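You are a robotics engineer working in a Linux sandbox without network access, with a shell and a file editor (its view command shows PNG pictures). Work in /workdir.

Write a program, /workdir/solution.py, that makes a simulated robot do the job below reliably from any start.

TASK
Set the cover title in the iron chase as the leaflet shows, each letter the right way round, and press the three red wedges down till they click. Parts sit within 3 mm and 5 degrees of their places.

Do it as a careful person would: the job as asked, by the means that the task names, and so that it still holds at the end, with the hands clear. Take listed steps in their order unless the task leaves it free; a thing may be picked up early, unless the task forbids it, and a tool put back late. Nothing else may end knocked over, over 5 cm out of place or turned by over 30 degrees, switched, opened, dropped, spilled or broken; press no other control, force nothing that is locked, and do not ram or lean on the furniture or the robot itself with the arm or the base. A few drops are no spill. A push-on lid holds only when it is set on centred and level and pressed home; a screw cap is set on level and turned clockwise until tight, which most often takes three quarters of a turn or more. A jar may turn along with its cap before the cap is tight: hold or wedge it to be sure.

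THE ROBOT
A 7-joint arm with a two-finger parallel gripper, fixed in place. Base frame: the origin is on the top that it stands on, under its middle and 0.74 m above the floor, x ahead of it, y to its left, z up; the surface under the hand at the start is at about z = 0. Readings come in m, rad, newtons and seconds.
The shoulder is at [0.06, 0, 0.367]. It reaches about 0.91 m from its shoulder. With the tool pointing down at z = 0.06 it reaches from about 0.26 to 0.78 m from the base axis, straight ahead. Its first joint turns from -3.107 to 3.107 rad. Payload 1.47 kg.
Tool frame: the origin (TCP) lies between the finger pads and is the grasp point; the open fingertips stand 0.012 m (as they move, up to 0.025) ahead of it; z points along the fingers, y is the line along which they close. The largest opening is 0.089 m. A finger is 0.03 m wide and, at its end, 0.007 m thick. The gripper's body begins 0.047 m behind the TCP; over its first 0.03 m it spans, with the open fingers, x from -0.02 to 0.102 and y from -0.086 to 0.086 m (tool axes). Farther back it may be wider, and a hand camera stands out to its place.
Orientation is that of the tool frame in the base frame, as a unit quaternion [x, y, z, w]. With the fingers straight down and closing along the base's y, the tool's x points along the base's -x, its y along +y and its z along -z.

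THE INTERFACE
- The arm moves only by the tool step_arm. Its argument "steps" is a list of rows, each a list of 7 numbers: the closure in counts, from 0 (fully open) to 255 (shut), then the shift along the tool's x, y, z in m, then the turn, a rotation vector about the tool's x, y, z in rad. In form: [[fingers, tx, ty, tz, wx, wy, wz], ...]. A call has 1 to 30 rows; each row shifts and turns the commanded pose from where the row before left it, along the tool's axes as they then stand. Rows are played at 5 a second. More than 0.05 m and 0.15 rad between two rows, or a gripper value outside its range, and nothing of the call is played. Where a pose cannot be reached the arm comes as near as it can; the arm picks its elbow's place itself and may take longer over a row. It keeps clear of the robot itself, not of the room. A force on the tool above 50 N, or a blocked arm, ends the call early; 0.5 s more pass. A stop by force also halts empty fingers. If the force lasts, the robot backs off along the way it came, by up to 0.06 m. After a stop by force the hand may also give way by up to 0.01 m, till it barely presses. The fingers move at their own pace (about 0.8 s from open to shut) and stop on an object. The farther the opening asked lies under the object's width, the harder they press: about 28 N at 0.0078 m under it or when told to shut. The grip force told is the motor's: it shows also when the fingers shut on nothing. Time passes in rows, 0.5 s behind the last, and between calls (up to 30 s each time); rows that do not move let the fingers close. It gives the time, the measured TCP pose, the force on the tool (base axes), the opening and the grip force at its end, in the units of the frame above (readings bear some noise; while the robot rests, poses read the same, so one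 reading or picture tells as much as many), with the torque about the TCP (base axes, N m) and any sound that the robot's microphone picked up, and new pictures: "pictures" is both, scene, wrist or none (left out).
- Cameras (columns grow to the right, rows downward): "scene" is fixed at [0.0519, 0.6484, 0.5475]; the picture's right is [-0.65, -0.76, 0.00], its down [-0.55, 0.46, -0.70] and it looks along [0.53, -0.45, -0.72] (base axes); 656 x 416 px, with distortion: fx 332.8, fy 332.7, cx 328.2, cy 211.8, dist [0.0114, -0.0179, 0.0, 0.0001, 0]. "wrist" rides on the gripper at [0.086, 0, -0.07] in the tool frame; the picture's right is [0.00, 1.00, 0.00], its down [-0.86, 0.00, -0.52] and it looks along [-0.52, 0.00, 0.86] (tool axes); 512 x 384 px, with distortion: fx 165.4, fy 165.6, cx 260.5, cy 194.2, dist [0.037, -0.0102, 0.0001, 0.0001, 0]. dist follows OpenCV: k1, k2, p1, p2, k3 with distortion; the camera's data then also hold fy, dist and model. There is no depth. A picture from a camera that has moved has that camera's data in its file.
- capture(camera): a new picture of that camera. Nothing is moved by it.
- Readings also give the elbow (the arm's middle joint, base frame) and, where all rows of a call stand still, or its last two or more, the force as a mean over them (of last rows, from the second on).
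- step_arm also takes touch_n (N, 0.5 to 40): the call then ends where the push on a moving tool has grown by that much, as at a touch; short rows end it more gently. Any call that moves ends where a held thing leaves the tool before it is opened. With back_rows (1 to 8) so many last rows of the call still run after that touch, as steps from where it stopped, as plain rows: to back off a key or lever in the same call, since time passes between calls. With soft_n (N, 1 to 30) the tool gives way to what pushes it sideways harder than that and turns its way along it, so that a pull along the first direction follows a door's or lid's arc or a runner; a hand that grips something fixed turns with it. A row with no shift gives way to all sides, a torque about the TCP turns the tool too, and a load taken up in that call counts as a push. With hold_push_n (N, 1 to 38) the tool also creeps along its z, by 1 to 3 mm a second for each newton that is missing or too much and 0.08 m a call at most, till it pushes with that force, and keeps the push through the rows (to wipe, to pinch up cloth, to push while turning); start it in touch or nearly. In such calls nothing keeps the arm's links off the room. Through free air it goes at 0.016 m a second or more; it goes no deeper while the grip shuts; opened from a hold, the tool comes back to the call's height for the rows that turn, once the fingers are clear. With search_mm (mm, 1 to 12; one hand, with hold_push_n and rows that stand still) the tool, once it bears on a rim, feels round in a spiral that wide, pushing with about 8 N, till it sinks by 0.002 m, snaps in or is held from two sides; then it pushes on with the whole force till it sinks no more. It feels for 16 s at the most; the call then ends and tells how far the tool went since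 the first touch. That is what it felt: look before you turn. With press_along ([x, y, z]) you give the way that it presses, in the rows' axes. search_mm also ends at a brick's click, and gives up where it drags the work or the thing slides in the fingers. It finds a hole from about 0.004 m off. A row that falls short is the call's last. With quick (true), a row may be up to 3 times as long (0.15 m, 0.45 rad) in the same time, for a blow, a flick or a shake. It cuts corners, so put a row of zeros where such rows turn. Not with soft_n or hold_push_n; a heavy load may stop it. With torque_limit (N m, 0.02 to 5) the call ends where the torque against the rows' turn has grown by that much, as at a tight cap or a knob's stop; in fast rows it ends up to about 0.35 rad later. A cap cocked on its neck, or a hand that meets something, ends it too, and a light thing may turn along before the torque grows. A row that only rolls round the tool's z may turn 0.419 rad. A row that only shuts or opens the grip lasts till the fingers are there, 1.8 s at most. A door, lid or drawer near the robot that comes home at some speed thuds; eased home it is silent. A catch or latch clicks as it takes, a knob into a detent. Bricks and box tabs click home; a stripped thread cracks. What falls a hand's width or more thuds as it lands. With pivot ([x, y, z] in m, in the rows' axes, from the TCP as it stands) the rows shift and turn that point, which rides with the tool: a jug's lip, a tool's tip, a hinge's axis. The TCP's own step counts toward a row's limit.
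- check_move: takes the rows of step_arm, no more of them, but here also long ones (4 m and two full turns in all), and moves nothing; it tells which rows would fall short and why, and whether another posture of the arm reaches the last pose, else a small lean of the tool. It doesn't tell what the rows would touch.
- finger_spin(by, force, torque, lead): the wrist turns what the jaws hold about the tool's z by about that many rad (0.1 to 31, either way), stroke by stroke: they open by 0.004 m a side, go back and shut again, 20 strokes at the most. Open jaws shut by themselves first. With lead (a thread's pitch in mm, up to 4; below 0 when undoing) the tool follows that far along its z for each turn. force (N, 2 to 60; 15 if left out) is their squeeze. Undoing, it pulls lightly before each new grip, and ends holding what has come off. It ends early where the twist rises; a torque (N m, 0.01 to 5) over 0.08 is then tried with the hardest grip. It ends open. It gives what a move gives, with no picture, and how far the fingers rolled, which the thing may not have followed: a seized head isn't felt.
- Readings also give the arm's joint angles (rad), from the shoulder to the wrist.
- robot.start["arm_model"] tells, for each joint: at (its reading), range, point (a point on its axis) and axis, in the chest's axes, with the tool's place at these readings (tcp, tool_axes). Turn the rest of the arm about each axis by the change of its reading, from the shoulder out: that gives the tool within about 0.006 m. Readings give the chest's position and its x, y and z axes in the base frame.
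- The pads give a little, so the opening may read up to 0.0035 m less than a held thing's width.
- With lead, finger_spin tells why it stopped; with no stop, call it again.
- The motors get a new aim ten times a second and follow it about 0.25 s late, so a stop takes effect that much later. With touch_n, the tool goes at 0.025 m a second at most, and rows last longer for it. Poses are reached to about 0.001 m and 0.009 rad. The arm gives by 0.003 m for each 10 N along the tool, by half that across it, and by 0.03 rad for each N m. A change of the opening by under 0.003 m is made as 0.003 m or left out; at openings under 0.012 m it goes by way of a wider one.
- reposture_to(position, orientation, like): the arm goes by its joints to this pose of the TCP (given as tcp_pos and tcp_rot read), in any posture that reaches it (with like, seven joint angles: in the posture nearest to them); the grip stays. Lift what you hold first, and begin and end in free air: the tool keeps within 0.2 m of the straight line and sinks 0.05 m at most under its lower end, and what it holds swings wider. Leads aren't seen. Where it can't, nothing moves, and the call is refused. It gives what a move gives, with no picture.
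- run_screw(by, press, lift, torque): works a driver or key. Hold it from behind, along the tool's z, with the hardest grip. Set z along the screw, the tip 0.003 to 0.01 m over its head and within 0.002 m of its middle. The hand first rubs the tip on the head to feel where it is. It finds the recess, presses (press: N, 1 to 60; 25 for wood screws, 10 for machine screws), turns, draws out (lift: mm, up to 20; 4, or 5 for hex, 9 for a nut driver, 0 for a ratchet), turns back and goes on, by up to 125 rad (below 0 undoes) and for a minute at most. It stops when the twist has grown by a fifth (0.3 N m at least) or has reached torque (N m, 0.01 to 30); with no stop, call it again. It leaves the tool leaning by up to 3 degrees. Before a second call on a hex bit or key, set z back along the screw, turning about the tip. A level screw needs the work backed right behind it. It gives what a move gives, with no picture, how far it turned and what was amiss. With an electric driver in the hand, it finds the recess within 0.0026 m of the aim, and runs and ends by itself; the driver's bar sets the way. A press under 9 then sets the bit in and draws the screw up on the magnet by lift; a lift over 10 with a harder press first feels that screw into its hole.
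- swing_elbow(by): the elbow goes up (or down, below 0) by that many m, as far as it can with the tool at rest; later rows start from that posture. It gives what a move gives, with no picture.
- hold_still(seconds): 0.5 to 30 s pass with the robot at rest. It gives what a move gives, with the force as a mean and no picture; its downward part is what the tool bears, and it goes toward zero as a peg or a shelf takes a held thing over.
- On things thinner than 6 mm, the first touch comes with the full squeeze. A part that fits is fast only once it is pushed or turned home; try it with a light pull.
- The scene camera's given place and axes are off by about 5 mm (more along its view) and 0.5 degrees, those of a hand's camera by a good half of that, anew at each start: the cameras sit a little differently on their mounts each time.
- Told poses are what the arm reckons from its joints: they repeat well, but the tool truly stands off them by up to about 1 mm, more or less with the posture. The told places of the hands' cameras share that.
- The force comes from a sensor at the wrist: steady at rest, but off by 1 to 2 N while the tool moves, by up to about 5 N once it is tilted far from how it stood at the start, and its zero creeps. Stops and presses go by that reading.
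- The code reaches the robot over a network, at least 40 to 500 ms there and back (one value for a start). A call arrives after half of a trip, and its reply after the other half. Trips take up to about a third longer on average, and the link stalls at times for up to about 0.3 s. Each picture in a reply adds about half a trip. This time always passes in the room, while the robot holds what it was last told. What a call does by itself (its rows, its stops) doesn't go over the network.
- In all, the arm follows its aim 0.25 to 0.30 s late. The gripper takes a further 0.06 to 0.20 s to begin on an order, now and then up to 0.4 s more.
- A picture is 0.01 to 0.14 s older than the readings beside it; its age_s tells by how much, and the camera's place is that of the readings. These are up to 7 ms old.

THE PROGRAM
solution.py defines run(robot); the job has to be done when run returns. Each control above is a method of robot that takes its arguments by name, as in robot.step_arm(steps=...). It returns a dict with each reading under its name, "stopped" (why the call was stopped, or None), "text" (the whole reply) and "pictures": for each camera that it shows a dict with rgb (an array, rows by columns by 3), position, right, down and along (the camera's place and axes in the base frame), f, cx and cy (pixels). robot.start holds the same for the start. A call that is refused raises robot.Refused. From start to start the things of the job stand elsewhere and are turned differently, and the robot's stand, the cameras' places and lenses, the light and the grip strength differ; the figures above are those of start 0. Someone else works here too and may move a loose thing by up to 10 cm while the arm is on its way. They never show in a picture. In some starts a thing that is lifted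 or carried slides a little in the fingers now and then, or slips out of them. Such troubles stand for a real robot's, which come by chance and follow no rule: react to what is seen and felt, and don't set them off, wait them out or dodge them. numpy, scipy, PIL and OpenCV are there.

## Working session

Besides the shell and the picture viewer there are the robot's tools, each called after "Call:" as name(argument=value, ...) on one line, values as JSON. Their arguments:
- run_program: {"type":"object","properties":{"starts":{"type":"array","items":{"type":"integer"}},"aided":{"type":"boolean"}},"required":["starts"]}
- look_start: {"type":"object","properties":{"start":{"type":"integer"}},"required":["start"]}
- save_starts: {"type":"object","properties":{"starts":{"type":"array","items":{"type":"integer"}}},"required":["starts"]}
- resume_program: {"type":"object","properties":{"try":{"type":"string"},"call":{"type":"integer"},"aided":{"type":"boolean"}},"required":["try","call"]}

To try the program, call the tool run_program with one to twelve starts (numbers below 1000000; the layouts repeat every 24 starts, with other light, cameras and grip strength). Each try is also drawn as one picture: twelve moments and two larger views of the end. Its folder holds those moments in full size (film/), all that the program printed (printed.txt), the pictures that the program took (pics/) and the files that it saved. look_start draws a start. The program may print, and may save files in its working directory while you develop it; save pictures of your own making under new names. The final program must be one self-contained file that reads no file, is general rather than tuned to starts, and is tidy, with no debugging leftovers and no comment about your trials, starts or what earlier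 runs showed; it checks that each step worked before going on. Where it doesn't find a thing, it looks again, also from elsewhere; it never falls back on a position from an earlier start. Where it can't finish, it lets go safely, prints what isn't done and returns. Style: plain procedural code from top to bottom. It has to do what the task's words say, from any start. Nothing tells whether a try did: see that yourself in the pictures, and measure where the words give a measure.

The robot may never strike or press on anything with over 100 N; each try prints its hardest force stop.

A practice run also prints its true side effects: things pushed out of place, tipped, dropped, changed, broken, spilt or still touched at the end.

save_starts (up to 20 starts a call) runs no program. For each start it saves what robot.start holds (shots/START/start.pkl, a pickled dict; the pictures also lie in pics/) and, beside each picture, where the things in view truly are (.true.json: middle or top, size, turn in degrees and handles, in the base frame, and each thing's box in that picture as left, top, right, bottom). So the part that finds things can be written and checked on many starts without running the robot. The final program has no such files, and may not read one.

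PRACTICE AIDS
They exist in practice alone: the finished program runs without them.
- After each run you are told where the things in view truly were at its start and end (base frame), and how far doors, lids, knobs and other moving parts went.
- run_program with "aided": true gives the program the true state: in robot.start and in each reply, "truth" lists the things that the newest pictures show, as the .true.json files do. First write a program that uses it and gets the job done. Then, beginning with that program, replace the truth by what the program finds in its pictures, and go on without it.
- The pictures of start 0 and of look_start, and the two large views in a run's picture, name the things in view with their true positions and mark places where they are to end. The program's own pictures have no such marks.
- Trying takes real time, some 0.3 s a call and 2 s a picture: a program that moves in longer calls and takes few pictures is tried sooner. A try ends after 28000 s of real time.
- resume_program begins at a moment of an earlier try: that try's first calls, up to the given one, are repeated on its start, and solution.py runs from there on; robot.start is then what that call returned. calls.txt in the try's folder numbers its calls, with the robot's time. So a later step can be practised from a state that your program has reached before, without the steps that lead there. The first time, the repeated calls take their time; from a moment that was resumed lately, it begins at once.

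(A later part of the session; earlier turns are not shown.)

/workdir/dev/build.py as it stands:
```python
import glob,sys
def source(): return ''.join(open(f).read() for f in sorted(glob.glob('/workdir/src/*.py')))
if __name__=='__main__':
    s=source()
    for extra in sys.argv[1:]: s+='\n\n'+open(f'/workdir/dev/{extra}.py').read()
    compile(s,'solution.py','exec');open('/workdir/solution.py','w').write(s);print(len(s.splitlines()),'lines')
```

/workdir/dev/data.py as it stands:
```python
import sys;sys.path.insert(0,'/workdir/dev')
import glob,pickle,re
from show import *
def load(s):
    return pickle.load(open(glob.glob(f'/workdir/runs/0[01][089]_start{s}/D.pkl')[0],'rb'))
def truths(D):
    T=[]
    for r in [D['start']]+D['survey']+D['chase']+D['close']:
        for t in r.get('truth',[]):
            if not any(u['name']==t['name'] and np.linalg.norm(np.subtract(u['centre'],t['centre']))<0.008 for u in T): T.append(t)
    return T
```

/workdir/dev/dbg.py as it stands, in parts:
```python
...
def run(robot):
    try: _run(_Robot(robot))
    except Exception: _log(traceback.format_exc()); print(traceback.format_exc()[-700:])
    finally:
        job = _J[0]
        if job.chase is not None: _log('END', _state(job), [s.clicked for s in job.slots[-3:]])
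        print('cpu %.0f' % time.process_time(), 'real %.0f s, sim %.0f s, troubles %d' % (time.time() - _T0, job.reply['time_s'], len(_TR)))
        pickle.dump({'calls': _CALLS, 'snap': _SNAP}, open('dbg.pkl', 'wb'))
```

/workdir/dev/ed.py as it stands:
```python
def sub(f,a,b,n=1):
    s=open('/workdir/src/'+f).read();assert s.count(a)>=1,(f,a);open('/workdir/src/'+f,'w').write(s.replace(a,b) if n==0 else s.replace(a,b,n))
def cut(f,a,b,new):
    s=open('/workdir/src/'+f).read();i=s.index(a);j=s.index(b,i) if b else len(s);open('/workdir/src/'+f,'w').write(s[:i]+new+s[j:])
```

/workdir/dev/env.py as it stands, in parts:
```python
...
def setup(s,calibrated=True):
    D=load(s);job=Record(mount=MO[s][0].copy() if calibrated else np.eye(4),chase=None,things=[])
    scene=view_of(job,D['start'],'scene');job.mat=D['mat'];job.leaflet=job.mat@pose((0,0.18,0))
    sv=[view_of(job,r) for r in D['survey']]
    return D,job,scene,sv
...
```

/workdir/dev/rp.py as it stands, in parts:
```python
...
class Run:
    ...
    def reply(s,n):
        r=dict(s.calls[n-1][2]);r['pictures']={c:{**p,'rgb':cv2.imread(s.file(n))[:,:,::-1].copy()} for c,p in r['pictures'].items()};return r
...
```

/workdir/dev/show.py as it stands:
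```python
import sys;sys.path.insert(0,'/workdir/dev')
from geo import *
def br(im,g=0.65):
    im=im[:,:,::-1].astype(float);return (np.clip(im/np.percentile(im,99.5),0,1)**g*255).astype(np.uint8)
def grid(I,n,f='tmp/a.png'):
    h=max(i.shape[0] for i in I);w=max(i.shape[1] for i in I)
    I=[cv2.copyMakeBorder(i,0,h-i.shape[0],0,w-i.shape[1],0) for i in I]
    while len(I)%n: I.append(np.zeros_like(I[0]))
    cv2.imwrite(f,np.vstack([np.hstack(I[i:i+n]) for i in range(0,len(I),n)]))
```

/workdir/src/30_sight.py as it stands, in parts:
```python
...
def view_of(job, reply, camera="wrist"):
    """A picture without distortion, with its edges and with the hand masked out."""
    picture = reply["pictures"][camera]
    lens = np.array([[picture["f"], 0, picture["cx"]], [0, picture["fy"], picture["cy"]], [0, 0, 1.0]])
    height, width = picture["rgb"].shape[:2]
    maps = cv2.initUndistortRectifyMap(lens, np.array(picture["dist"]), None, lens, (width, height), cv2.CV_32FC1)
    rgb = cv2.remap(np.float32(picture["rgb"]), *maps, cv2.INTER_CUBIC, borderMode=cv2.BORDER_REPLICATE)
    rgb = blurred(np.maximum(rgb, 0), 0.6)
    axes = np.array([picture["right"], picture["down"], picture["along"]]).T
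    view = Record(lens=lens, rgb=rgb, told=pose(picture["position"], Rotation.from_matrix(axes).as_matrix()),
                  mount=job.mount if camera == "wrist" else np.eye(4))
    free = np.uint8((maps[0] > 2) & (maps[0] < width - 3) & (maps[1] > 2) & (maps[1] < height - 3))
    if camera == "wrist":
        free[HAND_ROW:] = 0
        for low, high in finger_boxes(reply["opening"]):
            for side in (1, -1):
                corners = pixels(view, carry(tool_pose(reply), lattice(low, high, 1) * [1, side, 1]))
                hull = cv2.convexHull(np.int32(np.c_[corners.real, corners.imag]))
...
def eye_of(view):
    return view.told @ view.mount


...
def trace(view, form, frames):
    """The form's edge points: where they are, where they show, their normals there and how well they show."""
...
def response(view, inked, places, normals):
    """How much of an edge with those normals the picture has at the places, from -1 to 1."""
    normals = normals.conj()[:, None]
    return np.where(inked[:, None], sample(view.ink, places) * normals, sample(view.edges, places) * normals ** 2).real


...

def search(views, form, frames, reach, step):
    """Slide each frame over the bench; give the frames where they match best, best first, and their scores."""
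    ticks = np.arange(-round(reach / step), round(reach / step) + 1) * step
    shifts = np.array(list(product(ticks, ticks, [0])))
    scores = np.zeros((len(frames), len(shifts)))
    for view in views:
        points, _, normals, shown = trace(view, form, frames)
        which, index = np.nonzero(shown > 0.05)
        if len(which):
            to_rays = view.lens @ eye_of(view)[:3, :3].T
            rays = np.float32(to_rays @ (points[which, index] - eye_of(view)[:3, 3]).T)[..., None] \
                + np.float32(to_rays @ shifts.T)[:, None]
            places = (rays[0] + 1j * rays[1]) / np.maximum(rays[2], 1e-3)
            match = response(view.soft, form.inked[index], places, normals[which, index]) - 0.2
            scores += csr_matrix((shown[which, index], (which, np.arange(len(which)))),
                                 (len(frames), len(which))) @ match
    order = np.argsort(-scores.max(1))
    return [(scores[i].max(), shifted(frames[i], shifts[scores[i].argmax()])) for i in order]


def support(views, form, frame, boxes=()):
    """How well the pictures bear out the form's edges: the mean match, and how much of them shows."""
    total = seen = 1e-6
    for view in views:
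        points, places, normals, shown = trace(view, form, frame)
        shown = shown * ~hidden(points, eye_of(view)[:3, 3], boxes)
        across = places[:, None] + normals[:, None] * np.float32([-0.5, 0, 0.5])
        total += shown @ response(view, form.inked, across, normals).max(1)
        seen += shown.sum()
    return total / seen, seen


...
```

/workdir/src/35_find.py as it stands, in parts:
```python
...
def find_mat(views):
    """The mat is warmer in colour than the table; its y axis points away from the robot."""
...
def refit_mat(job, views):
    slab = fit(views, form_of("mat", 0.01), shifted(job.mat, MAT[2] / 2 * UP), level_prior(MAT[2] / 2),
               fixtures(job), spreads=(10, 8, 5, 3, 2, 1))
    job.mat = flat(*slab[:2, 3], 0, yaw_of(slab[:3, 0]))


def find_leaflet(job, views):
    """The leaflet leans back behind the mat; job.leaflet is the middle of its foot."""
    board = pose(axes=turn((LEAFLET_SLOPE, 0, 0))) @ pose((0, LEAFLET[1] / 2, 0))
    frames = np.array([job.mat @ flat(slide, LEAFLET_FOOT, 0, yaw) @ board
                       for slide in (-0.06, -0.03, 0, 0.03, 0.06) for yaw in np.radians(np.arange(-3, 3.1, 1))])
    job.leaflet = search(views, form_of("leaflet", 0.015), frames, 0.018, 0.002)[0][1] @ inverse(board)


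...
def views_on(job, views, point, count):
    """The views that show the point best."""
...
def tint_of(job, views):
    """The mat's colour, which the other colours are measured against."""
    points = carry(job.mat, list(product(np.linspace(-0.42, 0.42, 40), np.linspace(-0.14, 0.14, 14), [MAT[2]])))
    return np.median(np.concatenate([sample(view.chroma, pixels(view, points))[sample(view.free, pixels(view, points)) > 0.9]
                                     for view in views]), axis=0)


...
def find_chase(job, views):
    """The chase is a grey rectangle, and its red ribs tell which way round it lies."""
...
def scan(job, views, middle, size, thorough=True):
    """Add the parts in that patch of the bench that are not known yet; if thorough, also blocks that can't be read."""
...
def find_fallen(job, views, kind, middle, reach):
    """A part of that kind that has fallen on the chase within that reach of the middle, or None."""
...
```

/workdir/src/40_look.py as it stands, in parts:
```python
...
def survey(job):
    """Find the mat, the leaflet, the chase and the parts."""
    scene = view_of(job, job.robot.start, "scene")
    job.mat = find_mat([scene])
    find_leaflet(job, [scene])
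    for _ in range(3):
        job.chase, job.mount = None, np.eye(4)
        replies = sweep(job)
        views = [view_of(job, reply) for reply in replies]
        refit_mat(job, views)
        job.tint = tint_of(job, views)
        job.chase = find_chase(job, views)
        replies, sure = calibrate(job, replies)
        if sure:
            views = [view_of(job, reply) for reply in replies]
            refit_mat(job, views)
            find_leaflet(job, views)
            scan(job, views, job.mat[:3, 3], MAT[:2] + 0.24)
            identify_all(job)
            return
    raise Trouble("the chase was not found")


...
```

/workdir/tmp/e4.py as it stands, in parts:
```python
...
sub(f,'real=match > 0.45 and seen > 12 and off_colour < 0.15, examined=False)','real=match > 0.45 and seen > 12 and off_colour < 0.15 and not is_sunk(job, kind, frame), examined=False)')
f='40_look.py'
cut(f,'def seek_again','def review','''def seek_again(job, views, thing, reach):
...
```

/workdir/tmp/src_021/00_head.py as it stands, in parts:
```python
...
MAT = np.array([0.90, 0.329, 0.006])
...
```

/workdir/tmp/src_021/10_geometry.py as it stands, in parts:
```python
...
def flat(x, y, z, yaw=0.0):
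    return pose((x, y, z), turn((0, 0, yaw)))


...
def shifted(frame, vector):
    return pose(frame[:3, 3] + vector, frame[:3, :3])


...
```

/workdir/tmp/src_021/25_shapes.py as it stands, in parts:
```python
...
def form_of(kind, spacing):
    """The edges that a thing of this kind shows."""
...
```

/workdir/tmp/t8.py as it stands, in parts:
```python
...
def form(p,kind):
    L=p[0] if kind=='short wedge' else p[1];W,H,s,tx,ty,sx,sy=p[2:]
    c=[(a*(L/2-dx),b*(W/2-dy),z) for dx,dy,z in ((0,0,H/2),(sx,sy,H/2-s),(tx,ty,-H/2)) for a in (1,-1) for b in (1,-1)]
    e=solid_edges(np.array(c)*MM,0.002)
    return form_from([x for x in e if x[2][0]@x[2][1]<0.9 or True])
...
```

Call:
run_program(starts=[122,129,130,131,133,134,136,138,139,140,141,143])

```text
start 122: the simulator could not run this start; take another

start 129: the simulator could not run this start; take another

start 130: the simulator could not run this start; take another

start 131: the simulator could not run this start; take another

start 133: the program ran to its end; ended at 1624 s after 635 calls; force stops 0; side effects: none; picture: runs/024_start133/film.png
truly, at the start (base frame, m): iron chase middle [0.325, 0.247, 0.014], turned -162.0 degrees; letter n block middle [0.377, 0.597, 0.018], turned -144.0 degrees; letter e block middle [0.203, 0.388, 0.018], turned -84.0 degrees; letter d block middle [0.212, 0.624, 0.018], turned 117.0 degrees; letter r block middle [0.129, 0.643, 0.011], turned 173.0 degrees; letter a block middle [0.457, 0.391, 0.018], turned 12.0 degrees; letter g block middle [0.199, 0.484, 0.018], turned -111.0 degrees; flower block middle [0.346, 0.398, 0.018], turned -20.0 degrees; letter y block middle [0.193, 0.73, 0.018], turned -157.0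 degrees; letter r block middle [0.455, 0.706, 0.018], turned 147.0 degrees; letter a block middle [0.337, 0.518, 0.018], turned 27.0 degrees; letter i block middle [0.27, 0.471, 0.018], turned 5.0 degrees; letter d block middle [0.143, 0.363, 0.015], turned 54.0 degrees; flower block middle [0.169, 0.565, 0.018], turned -49.0 degrees; long bar middle [0.467, -0.01, 0.015], turned -114.0 degrees; long bar middle [0.307, -0.037, 0.015], turned 7.0 degrees
truly, at the end (base frame, m): iron chase middle [0.326, 0.247, 0.014], turned -162.0 degrees; letter n block middle [0.404, 0.242, 0.021], turned -162.0 degrees; letter e block middle [0.384, 0.236, 0.021], turned -162.0 degrees; letter d block middle [0.303, 0.249, 0.021], turned -162.0 degrees; letter r block middle [0.344, 0.222, 0.021], turned -162.0 degrees; letter a block middle [0.323, 0.215, 0.021], turned -162.0 degrees; letter g block middle [0.302, 0.208, 0.021], turned -162.0 degrees; flower block middle [0.395, 0.279, 0.021], turned 18.0 degrees; letter y block middle [0.377, 0.273, 0.021], turned -162.0 degrees; letter r block middle [0.356, 0.266, 0.021], turned -162.0 degrees; letter a block middle [0.335, 0.259, 0.021], turned -162.0 degrees; letter i block middle [0.319, 0.254, 0.021], turned 18.0 degrees; letter d block middle [0.365, 0.229, 0.021], turned -162.0 degrees; flower block middle [0.286, 0.243, 0.021], turned -162.0 degrees; long bar middle [0.333, 0.283, 0.018], turned 18.0 degrees; long bar middle [0.359, 0.204, 0.018], turned 18.0 degrees
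The title is set and the wedges have clicked.
cpu 121 real 2741 s, sim 1624 s, troubles 0

start 134: the simulator could not run this start; take another

start 136: the simulator could not run this start; take another

start 138: the simulator could not run this start; take another

start 139: the simulator could not run this start; take another

start 140: the simulator could not run this start; take another

start 141: the simulator could not run this start; take another

start 143: the simulator could not run this start; take another
```

```bash
cd /workdir; ls -d runs/024*; for d in runs/024*; do echo $d $(ls $d | tr '\n' ' '); tail -n 2 $d/log.txt 2>/dev/null | cut -c1-200; done; free -m; df -h /workdir /tmp | cat; du -sh runs; ps aux --sort=-%mem | head -8 | cut -c1-200
```

```text
runs/024_start122
runs/024_start129
runs/024_start130
runs/024_start131
runs/024_start133
runs/024_start134
runs/024_start136
runs/024_start138
runs/024_start139
runs/024_start140
runs/024_start141
runs/024_start143
runs/024_start122 log.txt pics printed.txt solution.py
   0    0.0 survey
runs/024_start129 log.txt pics printed.txt solution.py
   0    0.0 survey
runs/024_start130 log.txt pics printed.txt solution.py
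   0    0.0 survey
runs/024_start131 log.txt pics printed.txt solution.py
   0    0.0 survey
runs/024_start133 calls.txt dbg.pkl film film.png log.txt pics printed.txt solution.py
 633 1618.3 form lo[ 0.0 -0.1  0.1] N[-0.2  0.0  0.0] E[-0.6 -0.0  0.1] D[-0.2  0.0  0.5] R[-0.0 -0.0  0.3] A[0.0 0.0 0.5] G[ 0.5 -0.1  0.4] th[0.2 0.1 0.0] *[-0.2  0.1  0.1] Y[ 0.3 -0.0  0.1] R[0.2 0
 634 1623.6 END lo[ 0.0 -0.1  0.1] N[-0.2  0.0  0.0] E[-0.6 -0.0  0.1] D[-0.2  0.0  0.5] R[-0.0 -0.0  0.3] A[0.0 0.0 0.5] G[ 0.5 -0.1  0.4] th[0.2 0.1 0.0] *[-0.2  0.1  0.1] Y[ 0.3 -0.0  0.1] R[0.2 0.
runs/024_start134 log.txt pics printed.txt solution.py
   0    0.0 survey
runs/024_start136 log.txt pics printed.txt solution.py
   0    0.0 survey
runs/024_start138 log.txt pics printed.txt solution.py
   0    0.0 survey
runs/024_start139 log.txt pics printed.txt solution.py
   0    0.0 survey
runs/024_start140 log.txt pics printed.txt solution.py
   0    0.0 survey
runs/024_start141 log.txt pics printed.txt solution.py
   0    0.0 survey
runs/024_start143 log.txt pics printed.txt solution.py
   0    0.0 survey
               total        used        free      shared  buff/cache   available
Mem:            3984         284        3789          13          69        3700
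Swap:              0           0           0
Filesystem      Size  Used Avail Use% Mounted on
/dev/vda        252G  3.5G   78G   5% /
/dev/vda        252G  3.5G   78G   5% /
2.0G	runs
USER       PID %CPU %MEM    VSZ   RSS TTY      STAT START   TIME COMMAND
root         1  0.3  0.3  65976 14052 ?        S<Ll  2026   1:55 /process_api --firecracker-init --addr 0.0.0.0:2024 --max-ws-buffer-size 32768 --block-local-connections --log-vsock-port 5002 --contro
agent    19262  0.0  0.1   7112  4236 ?        R    05:19   0:00 ps aux --sort=-%mem
agent      450  0.0  0.0   6372  3644 ?        Ss    2026   0:00 bash /dev/fd/3
agent    19193  0.0  0.0   6372  3636 ?        S    05:19   0:00 bash /dev/fd/3
agent    19194  0.0  0.0   6112  3404 ?        S    05:19   0:00 bash /dev/fd/3
agent    19264  0.0  0.0   7696  3404 ?        S    05:19   0:00 cut -c1-200
```

```bash
cd /workdir && for d in runs/024*; do echo $d pics $(ls $d/pics | wc -l) printed $(wc -c < $d/printed.txt) $(stat -c %y $d/log.txt | cut -c12-19) last $(ls -t $d/pics | head -1) $(stat -c %y $d/pics/$(ls -t $d/pics | head -1) | cut -c12-19); done; cat runs/024_start122/printed.txt | head; dmesg 2>&1 | tail -5 | cut -c1-200
```

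```text
runs/024_start122 pics 34 printed 0 03:28:27 last 000_scene.json 00:00:00
runs/024_start129 pics 28 printed 0 03:28:37 last 000_scene.json 00:00:00
runs/024_start130 pics 34 printed 0 03:28:25 last 000_scene.json 00:00:00
runs/024_start131 pics 28 printed 0 03:28:38 last 000_scene.json 00:00:00
runs/024_start133 pics 302 printed 90 04:14:20 last 000_scene.json 00:00:00
runs/024_start134 pics 28 printed 0 03:28:40 last 000_scene.json 00:00:00
runs/024_start136 pics 34 printed 0 03:28:16 last 000_scene.json 00:00:00
runs/024_start138 pics 34 printed 0 03:28:16 last 000_scene.json 00:00:00
runs/024_start139 pics 32 printed 0 03:28:27 last 000_scene.json 00:00:00
runs/024_start140 pics 34 printed 0 03:28:27 last 000_scene.json 00:00:00
runs/024_start141 pics 34 printed 0 03:28:15 last 000_scene.json 00:00:00
runs/024_start143 pics 34 printed 0 03:28:16 last 000_scene.json 00:00:00
bash: line 351: dmesg: command not found
```

```bash
cd /workdir && export OMP_NUM_THREADS=1 OPENBLAS_NUM_THREADS=1 && cat dev/env.py && cat > tmp/m1.py <<'E'
import sys;sys.path.insert(0,'dev')
import resource, tracemalloc
from env import *
def rss(tag):
    cur,peak=tracemalloc.get_traced_memory(); tracemalloc.reset_peak()
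    print('%-14s now %4d MB  peak in step %4d MB  maxrss %d MB'%(tag,cur/1e6,peak/1e6,resource.getrusage(resource.RUSAGE_SELF).ru_maxrss/1e3))
tracemalloc.start();rss('start')
D,job,scene,sv=setup(40);rss('setup %d'%len(sv))
find_mat([scene]);rss('find_mat')
refit_mat(job,sv);rss('refit')
find_leaflet(job,sv);rss('leaflet')
job.tint=tint_of(job,sv)
job.chase=find_chase(job,sv);rss('chase')
scan(job,sv,job.mat[:3,3],MAT[:2]+0.24);rss('scan')
frames = np.array([job.chase @ flat(0, 0, 0, swerve) for swerve in np.arange(-0.8, 0.81, 0.04)])
search(views_on(job,sv,job.chase[:3,3],2), form_of("chase", 0.012), frames, 0.12, 0.003);rss('wide chase')
t=time.time();find_fallen(job,sv,'R',job.chase[:3,3],0.0);rss('fallen %.1f'%(time.time()-t))
t=time.time();find_fallen(job,sv,'long bar',job.chase[:3,3],0.0);rss('fallen %.1f'%(time.time()-t))
E
python tmp/m1.py
```

```text
import sys;sys.path.insert(0,'/workdir/dev')
import data,build,glob,pickle,time
from show import br,grid
from data import load,truths
for _f in sorted(glob.glob('/workdir/src/*.py')): exec(compile(open(_f).read(),_f,'exec'))
np.set_printoptions(precision=2,suppress=True,linewidth=160)
def V(job,r):
    job.reply=r;job.tool=tool_pose(r);return view_of(job,r)
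def tframe(t): return flat(*t['centre'],np.radians(t['yaw']))
def draw(view,items,scale=2,crop=None):
    im=cv2.resize(br(view.rgb),None,fx=scale,fy=scale,interpolation=cv2.INTER_CUBIC)
    for form,frame,*rest in items:
        P,pl,n,sh=trace(view,form,frame)
        for p in pl[sh>0.05]:
            q=(p+0.5+0.5j)*scale-0.5-0.5j
            if 0<=q.real<im.shape[1] and 0<=q.imag<im.shape[0]: cv2.circle(im,(int(q.real*8),int(q.imag*8)),6,(255,0,255),-1,cv2.LINE_AA,3)
        if rest:
            q=pixels(view,frame[:3,3])*scale
            if abs(q)<5000: cv2.putText(im,rest[0],(int(q.real)+15,int(q.imag)-15),0,0.55,(255,0,0),2)
    if crop is not None:
        c,h=crop;q=pixels(view,np.array(c))*scale
        return cv2.getRectSubPix(im,(h,h),(float(q.real),float(q.imag)))
    return im[:int(310*scale)]
MO=pickle.load(open('/workdir/tmp/mounts.pkl','rb'))
def setup(s,calibrated=True):
    D=load(s);job=Record(mount=MO[s][0].copy() if calibrated else np.eye(4),chase=None,things=[])
    scene=view_of(job,D['start'],'scene');job.mat=D['mat'];job.leaflet=job.mat@pose((0,0.18,0))
    sv=[view_of(job,r) for r in D['survey']]
    return D,job,scene,sv
def tint(job,views):
    P=carry(job.mat,np.array(list(product(np.linspace(-.42,.42,40),np.linspace(-.14,.14,14),[MAT[2]]))))
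    return np.median(np.concatenate([sample(v.chroma,pixels(v,P))[sample(v.free,pixels(v,P))>0.9] for v in views]),0)
start          now    0 MB  peak in step    0 MB  maxrss 81 MB
setup 12       now  169 MB  peak in step  181 MB  maxrss 280 MB
find_mat       now  169 MB  peak in step  181 MB  maxrss 285 MB
refit          now  169 MB  peak in step  171 MB  maxrss 285 MB
leaflet        now  169 MB  peak in step  193 MB  maxrss 300 MB
chase          now  170 MB  peak in step  612 MB  maxrss 715 MB
scan           now  171 MB  peak in step  230 MB  maxrss 715 MB
wide chase     now  171 MB  peak in step 1918 MB  maxrss 2036 MB
fallen 1.8     now  171 MB  peak in step  377 MB  maxrss 2036 MBTraceback (most recent call last):
  File "/workdir/tmp/m1.py", line 18, in <module>
    t=time.time();find_fallen(job,sv,'long bar',job.chase[:3,3],0.0);rss('fallen %.1f'%(time.time()-t))
                  ~~~~~~~~~~~^^^^^^^^^^^^^^^^^^^^^^^^^^^^^^^^^^^^^^^
  File "/workdir/src/35_find.py", line 316, in find_fallen
    found = [recognise(job, views_on(job, views, spot, 4), upright([kind]) + lying([kind]), spot, yaws, 0.012, fallen_poses)
             ~~~~~~~~~^^^^^^^^^^^^^^^^^^^^^^^^^^^^^^^^^^^^^^^^^^^^^^^^^^^^^^^^^^^^^^^^^^^^^^^^^^^^^^^^^^^^^^^^^^^^^^^^^^^^^^
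  File "/workdir/src/35_find.py", line 255, in recognise
    return next((thing for thing in candidates(job, views, options, spot, yaws, reach, job.things, poses)
                                    ~~~~~~~~~~^^^^^^^^^^^^^^^^^^^^^^^^^^^^^^^^^^^^^^^^^^^^^^^^^^^^^^^^^^^
  File "/workdir/src/35_find.py", line 245, in candidates
    trials += [(score, kind, frame) for score, frame in search(views[:3], form, frames, reach, 0.002)[:3]]
                                                        ~~~~~~^^^^^^^^^^^^^^^^^^^^^^^^^^^^^^^^^^^^^^^
  File "/workdir/src/30_sight.py", line 155, in search
    match = response(view.soft, form.inked[index], places, normals[which, index]) - 0.2
            ~~~~~~~~^^^^^^^^^^^^^^^^^^^^^^^^^^^^^^^^^^^^^^^^^^^^^^^^^^^^^^^^^^^^^
  File "/workdir/src/30_sight.py", line 96, in response
    return np.where(inked[:, None], sample(view.ink, places) * normals, sample(view.edges, places) * normals ** 2).real
                                    ~~~~~~^^^^^^^^^^^^^^^^^^
  File "/workdir/src/30_sight.py", line 62, in sample
    return sample(image.view(np.float32).reshape(*image.shape, 2), places).view(np.complex64)[..., 0]
           ~~~~~~^^^^^^^^^^^^^^^^^^^^^^^^^^^^^^^^^^^^^^^^^^^^^^^^^^^^^^^^^
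  File "/workdir/src/30_sight.py", line 64, in sample
    values = cv2.remap(image, rows, None, cv2.INTER_LINEAR)
cv2.error: OpenCV(4.12.0) /io/opencv/modules/imgproc/src/imgwarp.cpp:1713: error: (-215:Assertion failed) dst.cols < SHRT_MAX && dst.rows < SHRT_MAX && src.cols < SHRT_MAX && src.rows < SHRT_MAX in function 'remap'
```

```bash
cd /workdir && export OMP_NUM_THREADS=1 OPENBLAS_NUM_THREADS=1 && PYTHONPATH=dev python - <<'E'
from ed import *
cut('30_sight.py','def search(views','def support(','''def scores_of(view, form, frames, shifts):
    """How well the form matches the picture in each of the frames, moved by each of the shifts."""
    points, _, normals, shown = trace(view, form, frames)
    which, index = np.nonzero(shown > 0.05)
    if not len(which):
        return 0
    to_rays = view.lens @ eye_of(view)[:3, :3].T
    rays = np.float32(to_rays @ (points[which, index] - eye_of(view)[:3, 3]).T)[..., None] \\
        + np.float32(to_rays @ shifts.T)[:, None]
    places = (rays[0] + 1j * rays[1]) / np.maximum(rays[2], 1e-3)
    match = response(view.soft, form.inked[index], places, normals[which, index]) - 0.2
    return csr_matrix((shown[which, index], (which, np.arange(len(which)))), (len(frames), len(which))) @ match


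def search(views, form, frames, reach, step):
    """Slide each frame over the bench; give the frames where they match best, best first, and their scores."""
    ticks = np.arange(-round(reach / step), round(reach / step) + 1) * step
    shifts = np.array(list(product(ticks, ticks, [0])))
    scores = np.zeros((len(frames), len(shifts)))
    batch = 1 + 400_000 // (len(form.points) * (len(shifts) + 30))
    for view, first in product(views, range(0, len(frames), batch)):
        scores[first:first + batch] += scores_of(view, form, frames[first:first + batch], shifts)
    order = np.argsort(-scores.max(1))
    return [(scores[i].max(), shifted(frames[i], shifts[scores[i].argmax()])) for i in order]


''')
sub('30_sight.py','view = Record(lens=lens, rgb=rgb, told=','view = Record(lens=lens, told=')
sub('40_look.py','''        job.chase = find_chase(job, views)
        replies, sure''','''        job.chase = find_chase(job, views)
        views.clear()
        replies, sure''')
E
cat >> dev/env.py <<'E'
_view_of=view_of
def view_of(job,reply,camera='wrist'):
    v=_view_of(job,reply,camera);p=reply['pictures'][camera];h,w=p['rgb'].shape[:2]
    v.rgb=cv2.remap(p['rgb'],*cv2.initUndistortRectifyMap(v.lens,np.array(p['dist']),None,v.lens,(w,h),cv2.CV_32FC1),cv2.INTER_CUBIC).astype(np.float32);return v
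E
sed -i "s/print('cpu %.0f' % time.process_time(), /print('cpu %.0f mem %d' % (time.process_time(), __import__('resource').getrusage(0).ru_maxrss \/ 1e3), /" dev/dbg.py
python tmp/m1.py; grep -n "\.rgb" src/*.py
```

```text
start          now    0 MB  peak in step    0 MB  maxrss 81 MB
setup 12       now  169 MB  peak in step  181 MB  maxrss 277 MB
find_mat       now  169 MB  peak in step  181 MB  maxrss 283 MB
refit          now  169 MB  peak in step  171 MB  maxrss 283 MB
leaflet        now  169 MB  peak in step  177 MB  maxrss 283 MB
chase          now  170 MB  peak in step  247 MB  maxrss 342 MB
scan           now  171 MB  peak in step  230 MB  maxrss 342 MB
wide chase     now  171 MB  peak in step  218 MB  maxrss 342 MB
fallen 2.0     now  171 MB  peak in step  181 MB  maxrss 342 MB
fallen 1.3     now  171 MB  peak in step  183 MB  maxrss 342 MB
```

```bash
cd /workdir && python dev/build.py dbg
```

```text
2074 lines
```

Call:
run_program(starts=[146,153,154,155,160,162,164,167])

```text
start 146: the program ran to its end; ended at 1285 s after 567 calls; force stops 0; side effects: none; picture: runs/025_start146/film.png
truly, at the start (base frame, m): iron chase middle [0.29, 0.206, 0.014], turned -91.0 degrees; letter n block middle [0.425, 0.1, 0.018], turned 116.0 degrees; letter e block middle [0.448, 0.462, 0.018], turned -59.0 degrees; letter d block middle [0.245, 0.625, 0.018], turned 3.0 degrees; letter r block middle [0.317, 0.613, 0.018], turned 67.0 degrees; letter a block middle [0.331, 0.341, 0.018], turned 26.0 degrees; letter g block middle [0.159, 0.418, 0.018], turned -113.0 degrees; flower block middle [0.176, 0.217, 0.018], turned 133.0 degrees; letter y block middle [0.16, 0.517, 0.018], turned 32.0 degrees; letter r block middle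 [0.198, 0.624, 0.018], turned 35.0 degrees; letter a block middle [0.157, 0.341, 0.018], turned -66.0 degrees; letter i block middle [0.379, 0.467, 0.018], turned 148.0 degrees; letter d block middle [0.356, 0.421, 0.018], turned -117.0 degrees; flower block middle [0.271, 0.34, 0.018], turned -178.0 degrees; long bar middle [0.474, -0.073, 0.015], turned -157.0 degrees; long bar middle [0.254, -0.01, 0.015], turned 64.0 degrees
truly, at the end (base frame, m): iron chase middle [0.291, 0.206, 0.014], turned -91.0 degrees; letter n block middle [0.321, 0.277, 0.021], turned -91.0 degrees; letter e block middle [0.321, 0.257, 0.021], turned -91.0 degrees; letter d block middle [0.281, 0.185, 0.021], turned -91.0 degrees; letter r block middle [0.32, 0.215, 0.021], turned -91.0 degrees; letter a block middle [0.319, 0.193, 0.021], turned -91.0 degrees; letter g block middle [0.319, 0.17, 0.021], turned -91.0 degrees; flower block middle [0.281, 0.167, 0.021], turned 89.0 degrees; letter y block middle [0.283, 0.263, 0.021], turned -91.0 degrees; letter r block middle [0.282, 0.241, 0.021], turned -91.0 degrees; letter a block middle [0.282, 0.219, 0.021], turned -91.0 degrees; letter i block middle [0.281, 0.201, 0.021], turned -91.0 degrees; letter d block middle [0.32, 0.237, 0.021], turned -91.0 degrees; flower block middle [0.283, 0.281, 0.021], turned -91.0 degrees; long bar middle [0.259, 0.225, 0.018], turned -91.0 degrees; long bar middle [0.342, 0.223, 0.018], turned 89.0 degrees
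The title is set and the wedges have clicked.
cpu 55 mem 332 real 1572 s, sim 1285 s, troubles 0

start 153: the program ran to its end; ended at 1370 s after 655 calls; force stops 0; side effects: none; picture: runs/025_start153/film.png
truly, at the start (base frame, m): iron chase middle [0.296, 0.266, 0.014], turned -90.0 degrees; letter n block middle [0.189, 0.594, 0.018], turned -63.0 degrees; letter e block middle [0.429, 0.317, 0.018], turned 99.0 degrees; letter d block middle [0.314, 0.707, 0.018], turned 23.0 degrees; letter r block middle [0.167, 0.652, 0.018], turned -64.0 degrees; letter a block middle [0.415, 0.423, 0.018], turned 163.0 degrees; letter g block middle [0.407, 0.499, 0.018], turned -114.0 degrees; flower block middle [0.426, 0.374, 0.018], turned -38.0 degrees; letter y block middle [0.392, 0.709, 0.018], turned 51.0 degrees; letter r block middle [0.183, 0.362, 0.018], turned -106.0 degrees; letter a block middle [0.233, 0.742, 0.012], turned 85.0 degrees; letter i block middle [0.414, 0.606, 0.018], turned 88.0 degrees; letter d block middle [0.316, 0.466, 0.018], turned -41.0 degrees; flower block middle [0.431, 0.569, 0.018], turned -106.0 degrees; long bar middle [0.398, 0.217, 0.015], turned 97.0 degrees; long bar middle [0.39, 0.117, 0.015], turned 11.0 degrees
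truly, at the end (base frame, m): iron chase middle [0.297, 0.267, 0.014], turned -90.0 degrees; letter n block middle [0.325, 0.338, 0.021], turned -90.0 degrees; letter e block middle [0.325, 0.318, 0.021], turned -90.0 degrees; letter d block middle [0.288, 0.245, 0.021], turned -90.0 degrees; letter r block middle [0.287, 0.301, 0.021], turned -90.0 degrees; letter a block middle [0.325, 0.254, 0.021], turned -90.0 degrees; letter g block middle [0.326, 0.231, 0.021], turned -90.0 degrees; flower block middle [0.287, 0.341, 0.021], turned 90.0 degrees; letter y block middle [0.287, 0.323, 0.021], turned -90.0 degrees; letter r block middle [0.325, 0.276, 0.021], turned -90.0 degrees; letter a block middle [0.287, 0.279, 0.021], turned -90.0 degrees; letter i block middle [0.287, 0.261, 0.021], turned 90.0 degrees; letter d block middle [0.325, 0.298, 0.021], turned -90.0 degrees; flower block middle [0.288, 0.227, 0.021], turned -90.0 degrees; long bar middle [0.348, 0.284, 0.018], turned 90.0 degrees; long bar middle [0.265, 0.284, 0.018], turned 90.0 degrees
The title is set and the wedges have clicked.
cpu 67 mem 344 real 1656 s, sim 1370 s, troubles 0

start 154: the program ran to its end; ended at 1331 s after 611 calls; force stops 0; side effects: none; picture: runs/025_start154/film.png
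truly, at the start (base frame, m): iron chase middle [0.291, 0.257, 0.014], turned -90.0 degrees; letter n block middle [0.441, 0.255, 0.018], turned 87.0 degrees; letter e block middle [0.155, 0.524, 0.018], turned -59.0 degrees; letter d block middle [0.468, 0.626, 0.018], turned -107.0 degrees; letter r block middle [0.333, 0.486, 0.018], turned -15.0 degrees; letter a block middle [0.402, 0.35, 0.018], turned -78.0 degrees; letter g block middle [0.447, 0.506, 0.018], turned -71.0 degrees; flower block middle [0.251, 0.124, 0.018], turned -141.0 degrees; letter y block middle [0.2, 0.394, 0.018], turned 46.0 degrees; letter r block middle [0.207, 0.687, 0.018], turned 151.0 degrees; letter a block middle [0.347, 0.387, 0.018], turned -139.0 degrees; letter i block middle [0.294, 0.684, 0.018], turned -51.0 degrees; letter d block middle [0.394, 0.3, 0.018], turned -174.0 degrees; flower block middle [0.331, 0.526, 0.018], turned -81.0 degrees; long bar middle [0.368, 0.068, 0.015], turned -141.0 degrees; long bar middle [0.196, -0.057, 0.015], turned -96.0 degrees
truly, at the end (base frame, m): iron chase middle [0.292, 0.258, 0.014], turned -90.0 degrees; letter n block middle [0.32, 0.33, 0.021], turned 90.0 degrees; letter e block middle [0.32, 0.309, 0.021], turned -90.0 degrees; letter d block middle [0.283, 0.236, 0.021], turned -90.0 degrees; letter r block middle [0.321, 0.267, 0.021], turned -90.0 degrees; letter a block middle [0.321, 0.245, 0.021], turned -90.0 degrees; letter g block middle [0.321, 0.222, 0.021], turned -90.0 degrees; flower block middle [0.282, 0.332, 0.021], turned -90.0 degrees; letter y block middle [0.282, 0.314, 0.021], turned -90.0 degrees; letter r block middle [0.282, 0.292, 0.021], turned -90.0 degrees; letter a block middle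 [0.282, 0.27, 0.021], turned -90.0 degrees; letter i block middle [0.283, 0.252, 0.021], turned -90.0 degrees; letter d block middle [0.32, 0.289, 0.021], turned -90.0 degrees; flower block middle [0.283, 0.218, 0.021], turned -90.0 degrees; long bar middle [0.343, 0.275, 0.018], turned -90.0 degrees; long bar middle [0.26, 0.275, 0.018], turned -90.0 degrees
The title is set and the wedges have clicked.
cpu 59 mem 336 real 1652 s, sim 1331 s, troubles 0

start 155: the program ran to its end; ended at 1243 s after 578 calls; force stops 0; side effects: none; picture: runs/025_start155/film.png
truly, at the start (base frame, m): iron chase middle [0.291, 0.205, 0.014], turned -91.0 degrees; letter n block middle [0.405, 0.396, 0.018], turned 108.0 degrees; letter e block middle [0.401, 0.225, 0.018], turned 174.0 degrees; letter d block middle [0.263, 0.358, 0.018], turned 87.0 degrees; letter r block middle [0.455, 0.526, 0.018], turned 154.0 degrees; letter a block middle [0.42, 0.446, 0.018], turned -174.0 degrees; letter g block middle [0.146, 0.458, 0.017], turned -150.0 degrees; flower block middle [0.292, 0.555, 0.018], turned -21.0 degrees; letter y block middle [0.333, 0.634, 0.018], turned -55.0 degrees; letter r block middle [0.481, 0.58, 0.018], turned -94.0 degrees; letter a block middle [0.347, 0.586, 0.018], turned 86.0 degrees; letter i block middle [0.219, 0.631, 0.018], turned -96.0 degrees; letter d block middle [0.26, 0.449, 0.018], turned -149.0 degrees; flower block middle [0.489, 0.425, 0.016], turned 100.0 degrees; long bar middle [0.436, -0.118, 0.015], turned 28.0 degrees; long bar middle [0.297, -0.015, 0.015], turned -93.0 degrees
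truly, at the end (base frame, m): iron chase middle [0.291, 0.206, 0.014], turned -91.0 degrees; letter n block middle [0.322, 0.277, 0.021], turned 89.0 degrees; letter e block middle [0.321, 0.257, 0.021], turned -91.0 degrees; letter d block middle [0.321, 0.236, 0.021], turned -91.0 degrees; letter r block middle [0.32, 0.215, 0.021], turned -91.0 degrees; letter a block middle [0.32, 0.192, 0.021], turned -91.0 degrees; letter g block middle [0.319, 0.17, 0.021], turned -91.0 degrees; flower block middle [0.281, 0.166, 0.021], turned 89.0 degrees; letter y block middle [0.283, 0.263, 0.021], turned -91.0 degrees; letter r block middle [0.283, 0.241, 0.021], turned -91.0 degrees; letter a block middle [0.282, 0.218, 0.021], turned -91.0 degrees; letter i block middle [0.282, 0.201, 0.021], turned -91.0 degrees; letter d block middle [0.282, 0.184, 0.021], turned -91.0 degrees; flower block middle [0.284, 0.281, 0.021], turned 89.0 degrees; long bar middle [0.26, 0.224, 0.018], turned 89.0 degrees; long bar middle [0.343, 0.222, 0.018], turned 89.0 degrees
The title is set and the wedges have clicked.
cpu 60 mem 333 real 1511 s, sim 1243 s, troubles 1

start 160: the program ran to its end; ended at 1732 s after 708 calls; force stops 0; side effects: none; picture: runs/025_start160/film.png
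truly, at the start (base frame, m): iron chase middle [0.383, 0.057, 0.014], turned -87.0 degrees; letter n block middle [0.205, 0.116, 0.018], turned 106.0 degrees; letter e block middle [0.369, 0.289, 0.018], turned 142.0 degrees; letter d block middle [0.052, 0.302, 0.018], turned 114.0 degrees; letter r block middle [0.261, 0.255, 0.018], turned 30.0 degrees; letter a block middle [0.18, 0.335, 0.018], turned 156.0 degrees; letter g block middle [0.234, 0.381, 0.018], turned -122.0 degrees; flower block middle [0.144, 0.427, 0.018], turned -165.0 degrees; letter y block middle [0.223, 0.489, 0.012], turned 57.0 degrees; letter r block middle [0.163, 0.139, 0.018], turned -73.0 degrees; letter a block middle [0.067, 0.395, 0.018], turned 60.0 degrees; letter i block middle [0.173, 0.047, 0.018], turned -12.0 degrees; letter d block middle [0.231, 0.292, 0.018], turned -139.0 degrees; flower block middle [0.19, -0.001, 0.007], turned -40.0 degrees; long bar middle [0.535, -0.035, 0.015], turned -137.0 degrees; long bar middle [0.487, -0.148, 0.015], turned -27.0 degrees
truly, at the end (base frame, m): iron chase middle [0.383, 0.058, 0.014], turned -87.0 degrees; letter n block middle [0.408, 0.131, 0.021], turned 93.0 degrees; letter e block middle [0.409, 0.111, 0.021], turned -87.0 degrees; letter d block middle [0.375, 0.036, 0.021], turned -87.0 degrees; letter r block middle [0.411, 0.069, 0.021], turned -87.0 degrees; letter a block middle [0.412, 0.046, 0.021], turned -87.0 degrees; letter g block middle [0.413, 0.024, 0.021], turned -87.0 degrees; flower block middle [0.37, 0.132, 0.021], turned -87.0 degrees; letter y block middle [0.371, 0.114, 0.021], turned -87.0 degrees; letter r block middle [0.372, 0.092, 0.021], turned -87.0 degrees; letter a block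 middle [0.373, 0.07, 0.021], turned -87.0 degrees; letter i block middle [0.374, 0.052, 0.021], turned 93.0 degrees; letter d block middle [0.41, 0.09, 0.021], turned -87.0 degrees; flower block middle [0.376, 0.018, 0.021], turned 93.0 degrees; long bar middle [0.433, 0.078, 0.018], turned -87.0 degrees; long bar middle [0.351, 0.074, 0.018], turned -87.0 degrees
The title is set and the wedges have clicked.
cpu 81 mem 337 real 2132 s, sim 1732 s, troubles 0

start 162: the program ran to its end; ended at 1452 s after 671 calls; force stops 0; side effects: none; picture: runs/025_start162/film.png
truly, at the start (base frame, m): iron chase middle [0.37, -0.073, 0.014], turned 133.0 degrees; letter n block middle [0.664, 0.11, 0.018], turned 121.0 degrees; letter e block middle [0.547, 0.063, 0.018], turned -109.0 degrees; letter d block middle [0.544, -0.089, 0.018], turned -121.0 degrees; letter r block middle [0.725, 0.344, 0.011], turned -140.0 degrees; letter a block middle [0.631, 0.348, 0.018], turned 62.0 degrees; letter g block middle [0.669, 0.39, 0.015], turned -72.0 degrees; flower block middle [0.751, 0.25, 0.018], turned 120.0 degrees; letter y block middle [0.585, 0.127, 0.018], turned 123.0 degrees; letter r block middle [0.646, 0.25, 0.018], turned 110.0 degrees; letter a block middle [0.323, 0.097, 0.018], turned 50.0 degrees; letter i block middle [0.418, 0.179, 0.018], turned -134.0 degrees; letter d block middle [0.752, 0.102, 0.018], turned -81.0 degrees; flower block middle [0.472, 0.122, 0.018], turned 13.0 degrees; long bar middle [0.16, -0.29, 0.015], turned 168.0 degrees; long bar middle [0.238, -0.243, 0.015], turned -66.0 degrees
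truly, at the end (base frame, m): iron chase middle [0.371, -0.073, 0.014], turned 133.0 degrees; letter n block middle [0.399, -0.145, 0.021], turned 133.0 degrees; letter e block middle [0.385, -0.13, 0.021], turned 133.0 degrees; letter d block middle [0.371, -0.115, 0.021], turned 133.0 degrees; letter r block middle [0.401, -0.092, 0.021], turned 133.0 degrees; letter a block middle [0.386, -0.076, 0.021], turned 133.0 degrees; letter g block middle [0.325, -0.066, 0.021], turned 133.0 degrees; flower block middle [0.35, -0.038, 0.021], turned 133.0 degrees; letter y block middle [0.416, -0.108, 0.021], turned 133.0 degrees; letter r block middle [0.356, -0.1, 0.021], turned 133.0 degrees; letter a block middle [0.341, -0.083, 0.021], turned 133.0 degrees; letter i block middle [0.374, -0.063, 0.021], turned 133.0 degrees; letter d block middle [0.363, -0.051, 0.021], turned 133.0 degrees; flower block middle [0.428, -0.121, 0.021], turned -47.0 degrees; long bar middle [0.406, -0.064, 0.018], turned 133.0 degrees; long bar middle [0.345, -0.121, 0.018], turned -47.0 degrees
The title is set and the wedges have clicked.
cpu 74 mem 340 real 1767 s, sim 1452 s, troubles 0

start 164: the program ran to its end; ended at 1362 s after 545 calls; force stops 0; side effects: none; picture: runs/025_start164/film.png
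truly, at the start (base frame, m): iron chase middle [0.3, 0.29, 0.014], turned -90.0 degrees; letter n block middle [0.156, 0.626, 0.018], turned 69.0 degrees; letter e block middle [0.168, 0.327, 0.018], turned 18.0 degrees; letter d block middle [0.412, 0.456, 0.018], turned -175.0 degrees; letter r block middle [0.344, 0.511, 0.018], turned -12.0 degrees; letter a block middle [0.459, 0.291, 0.018], turned -69.0 degrees; letter g block middle [0.33, 0.629, 0.018], turned -173.0 degrees; flower block middle [0.431, 0.203, 0.018], turned -116.0 degrees; letter y block middle [0.415, 0.597, 0.018], turned 62.0 degrees; letter r block middle [0.278, 0.471, 0.018], turned 62.0 degrees; letter a block middle [0.145, 0.438, 0.015], turned 121.0 degrees; letter i block middle [0.43, 0.403, 0.018], turned 127.0 degrees; letter d block middle [0.139, 0.526, 0.012], turned -5.0 degrees; flower block middle [0.197, 0.443, 0.018], turned -111.0 degrees; long bar middle [0.386, -0.024, 0.015], turned 172.0 degrees; long bar middle [0.31, 0.07, 0.015], turned -92.0 degrees
truly, at the end (base frame, m): iron chase middle [0.3, 0.29, 0.014], turned -90.0 degrees; letter n block middle [0.329, 0.362, 0.021], turned 90.0 degrees; letter e block middle [0.329, 0.342, 0.021], turned -90.0 degrees; letter d block middle [0.329, 0.321, 0.021], turned -90.0 degrees; letter r block middle [0.344, 0.511, 0.018], turned -12.0 degrees; letter a block middle [0.328, 0.277, 0.021], turned -90.0 degrees; letter g block middle [0.329, 0.253, 0.021], turned -90.0 degrees; flower block middle [0.431, 0.203, 0.018], turned -116.0 degrees; letter y block middle [0.415, 0.597, 0.018], turned 62.0 degrees; letter r block middle [0.328, 0.3, 0.021], turned -90.0 degrees; letter a block middle [0.144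, 0.439, 0.015], turned 121.0 degrees; letter i block middle [0.43, 0.403, 0.018], turned 127.0 degrees; letter d block middle [0.139, 0.526, 0.012], turned -5.0 degrees; flower block middle [0.197, 0.443, 0.018], turned -111.0 degrees; long bar middle [0.386, -0.024, 0.015], turned 172.0 degrees; long bar middle [0.351, 0.306, 0.018], turned -90.0 degrees
Stopped: the thin strip could not be got into its place.
Not done: the thin strip is not seen in its place; a flower block is not seen in its place; the letter Y is not seen in its place; the letter R is not seen in its place; the letter A is not seen in its place; the letter I is not seen in its place; the letter D is not seen in its place; a flower block is not seen in its place; the long bar is not seen in its place; the side bar is not seen in its place; the short wedge is not seen in its place; the short wedge is not seen in its place; the long wedge is not seen in its place.
cpu 87 mem 329 real 1477 s, sim 1362 s, troubles 4

start 167: the program ran to its end; ended at 1515 s after 677 calls; force stops 0; side effects: none; picture: runs/025_start167/film.png
truly, at the start (base frame, m): iron chase middle [0.3, 0.34, 0.014], turned -90.0 degrees; letter n block middle [0.434, 0.336, 0.018], turned 52.0 degrees; letter e block middle [0.167, 0.554, 0.018], turned 17.0 degrees; letter d block middle [0.424, 0.622, 0.018], turned 32.0 degrees; letter r block middle [0.379, 0.764, 0.018], turned 16.0 degrees; letter a block middle [0.264, 0.547, 0.018], turned 131.0 degrees; letter g block middle [0.325, 0.742, 0.018], turned 144.0 degrees; flower block middle [0.161, 0.639, 0.018], turned 122.0 degrees; letter y block middle [0.16, 0.684, 0.018], turned -68.0 degrees; letter r block middle [0.306, 0.692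, 0.018], turned 70.0 degrees; letter a block middle [0.432, 0.503, 0.018], turned 59.0 degrees; letter i block middle [0.146, 0.752, 0.015], turned 56.0 degrees; letter d block middle [0.464, 0.422, 0.018], turned -97.0 degrees; flower block middle [0.292, 0.214, 0.018], turned 120.0 degrees; long bar middle [0.41, 0.178, 0.015], turned -95.0 degrees; long bar middle [0.149, 0.351, 0.015], turned -152.0 degrees
truly, at the end (base frame, m): iron chase middle [0.301, 0.34, 0.014], turned -90.0 degrees; letter n block middle [0.329, 0.412, 0.021], turned 90.0 degrees; letter e block middle [0.329, 0.392, 0.021], turned -90.0 degrees; letter d block middle [0.291, 0.319, 0.021], turned -90.0 degrees; letter r block middle [0.291, 0.375, 0.021], turned -90.0 degrees; letter a block middle [0.291, 0.353, 0.021], turned -90.0 degrees; letter g block middle [0.329, 0.305, 0.021], turned -90.0 degrees; flower block middle [0.291, 0.415, 0.021], turned 90.0 degrees; letter y block middle [0.291, 0.397, 0.021], turned -90.0 degrees; letter r block middle [0.329, 0.35, 0.021], turned -90.0 degrees; letter a block middle [0.329, 0.328, 0.021], turned -90.0 degrees; letter i block middle [0.291, 0.335, 0.021], turned 90.0 degrees; letter d block middle [0.329, 0.372, 0.021], turned -90.0 degrees; flower block middle [0.291, 0.301, 0.021], turned 90.0 degrees; long bar middle [0.269, 0.358, 0.018], turned -90.0 degrees; long bar middle [0.352, 0.358, 0.018], turned -90.0 degrees
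The title is set and the wedges have clicked.
cpu 80 mem 366 real 1813 s, sim 1515 s, troubles 0
```

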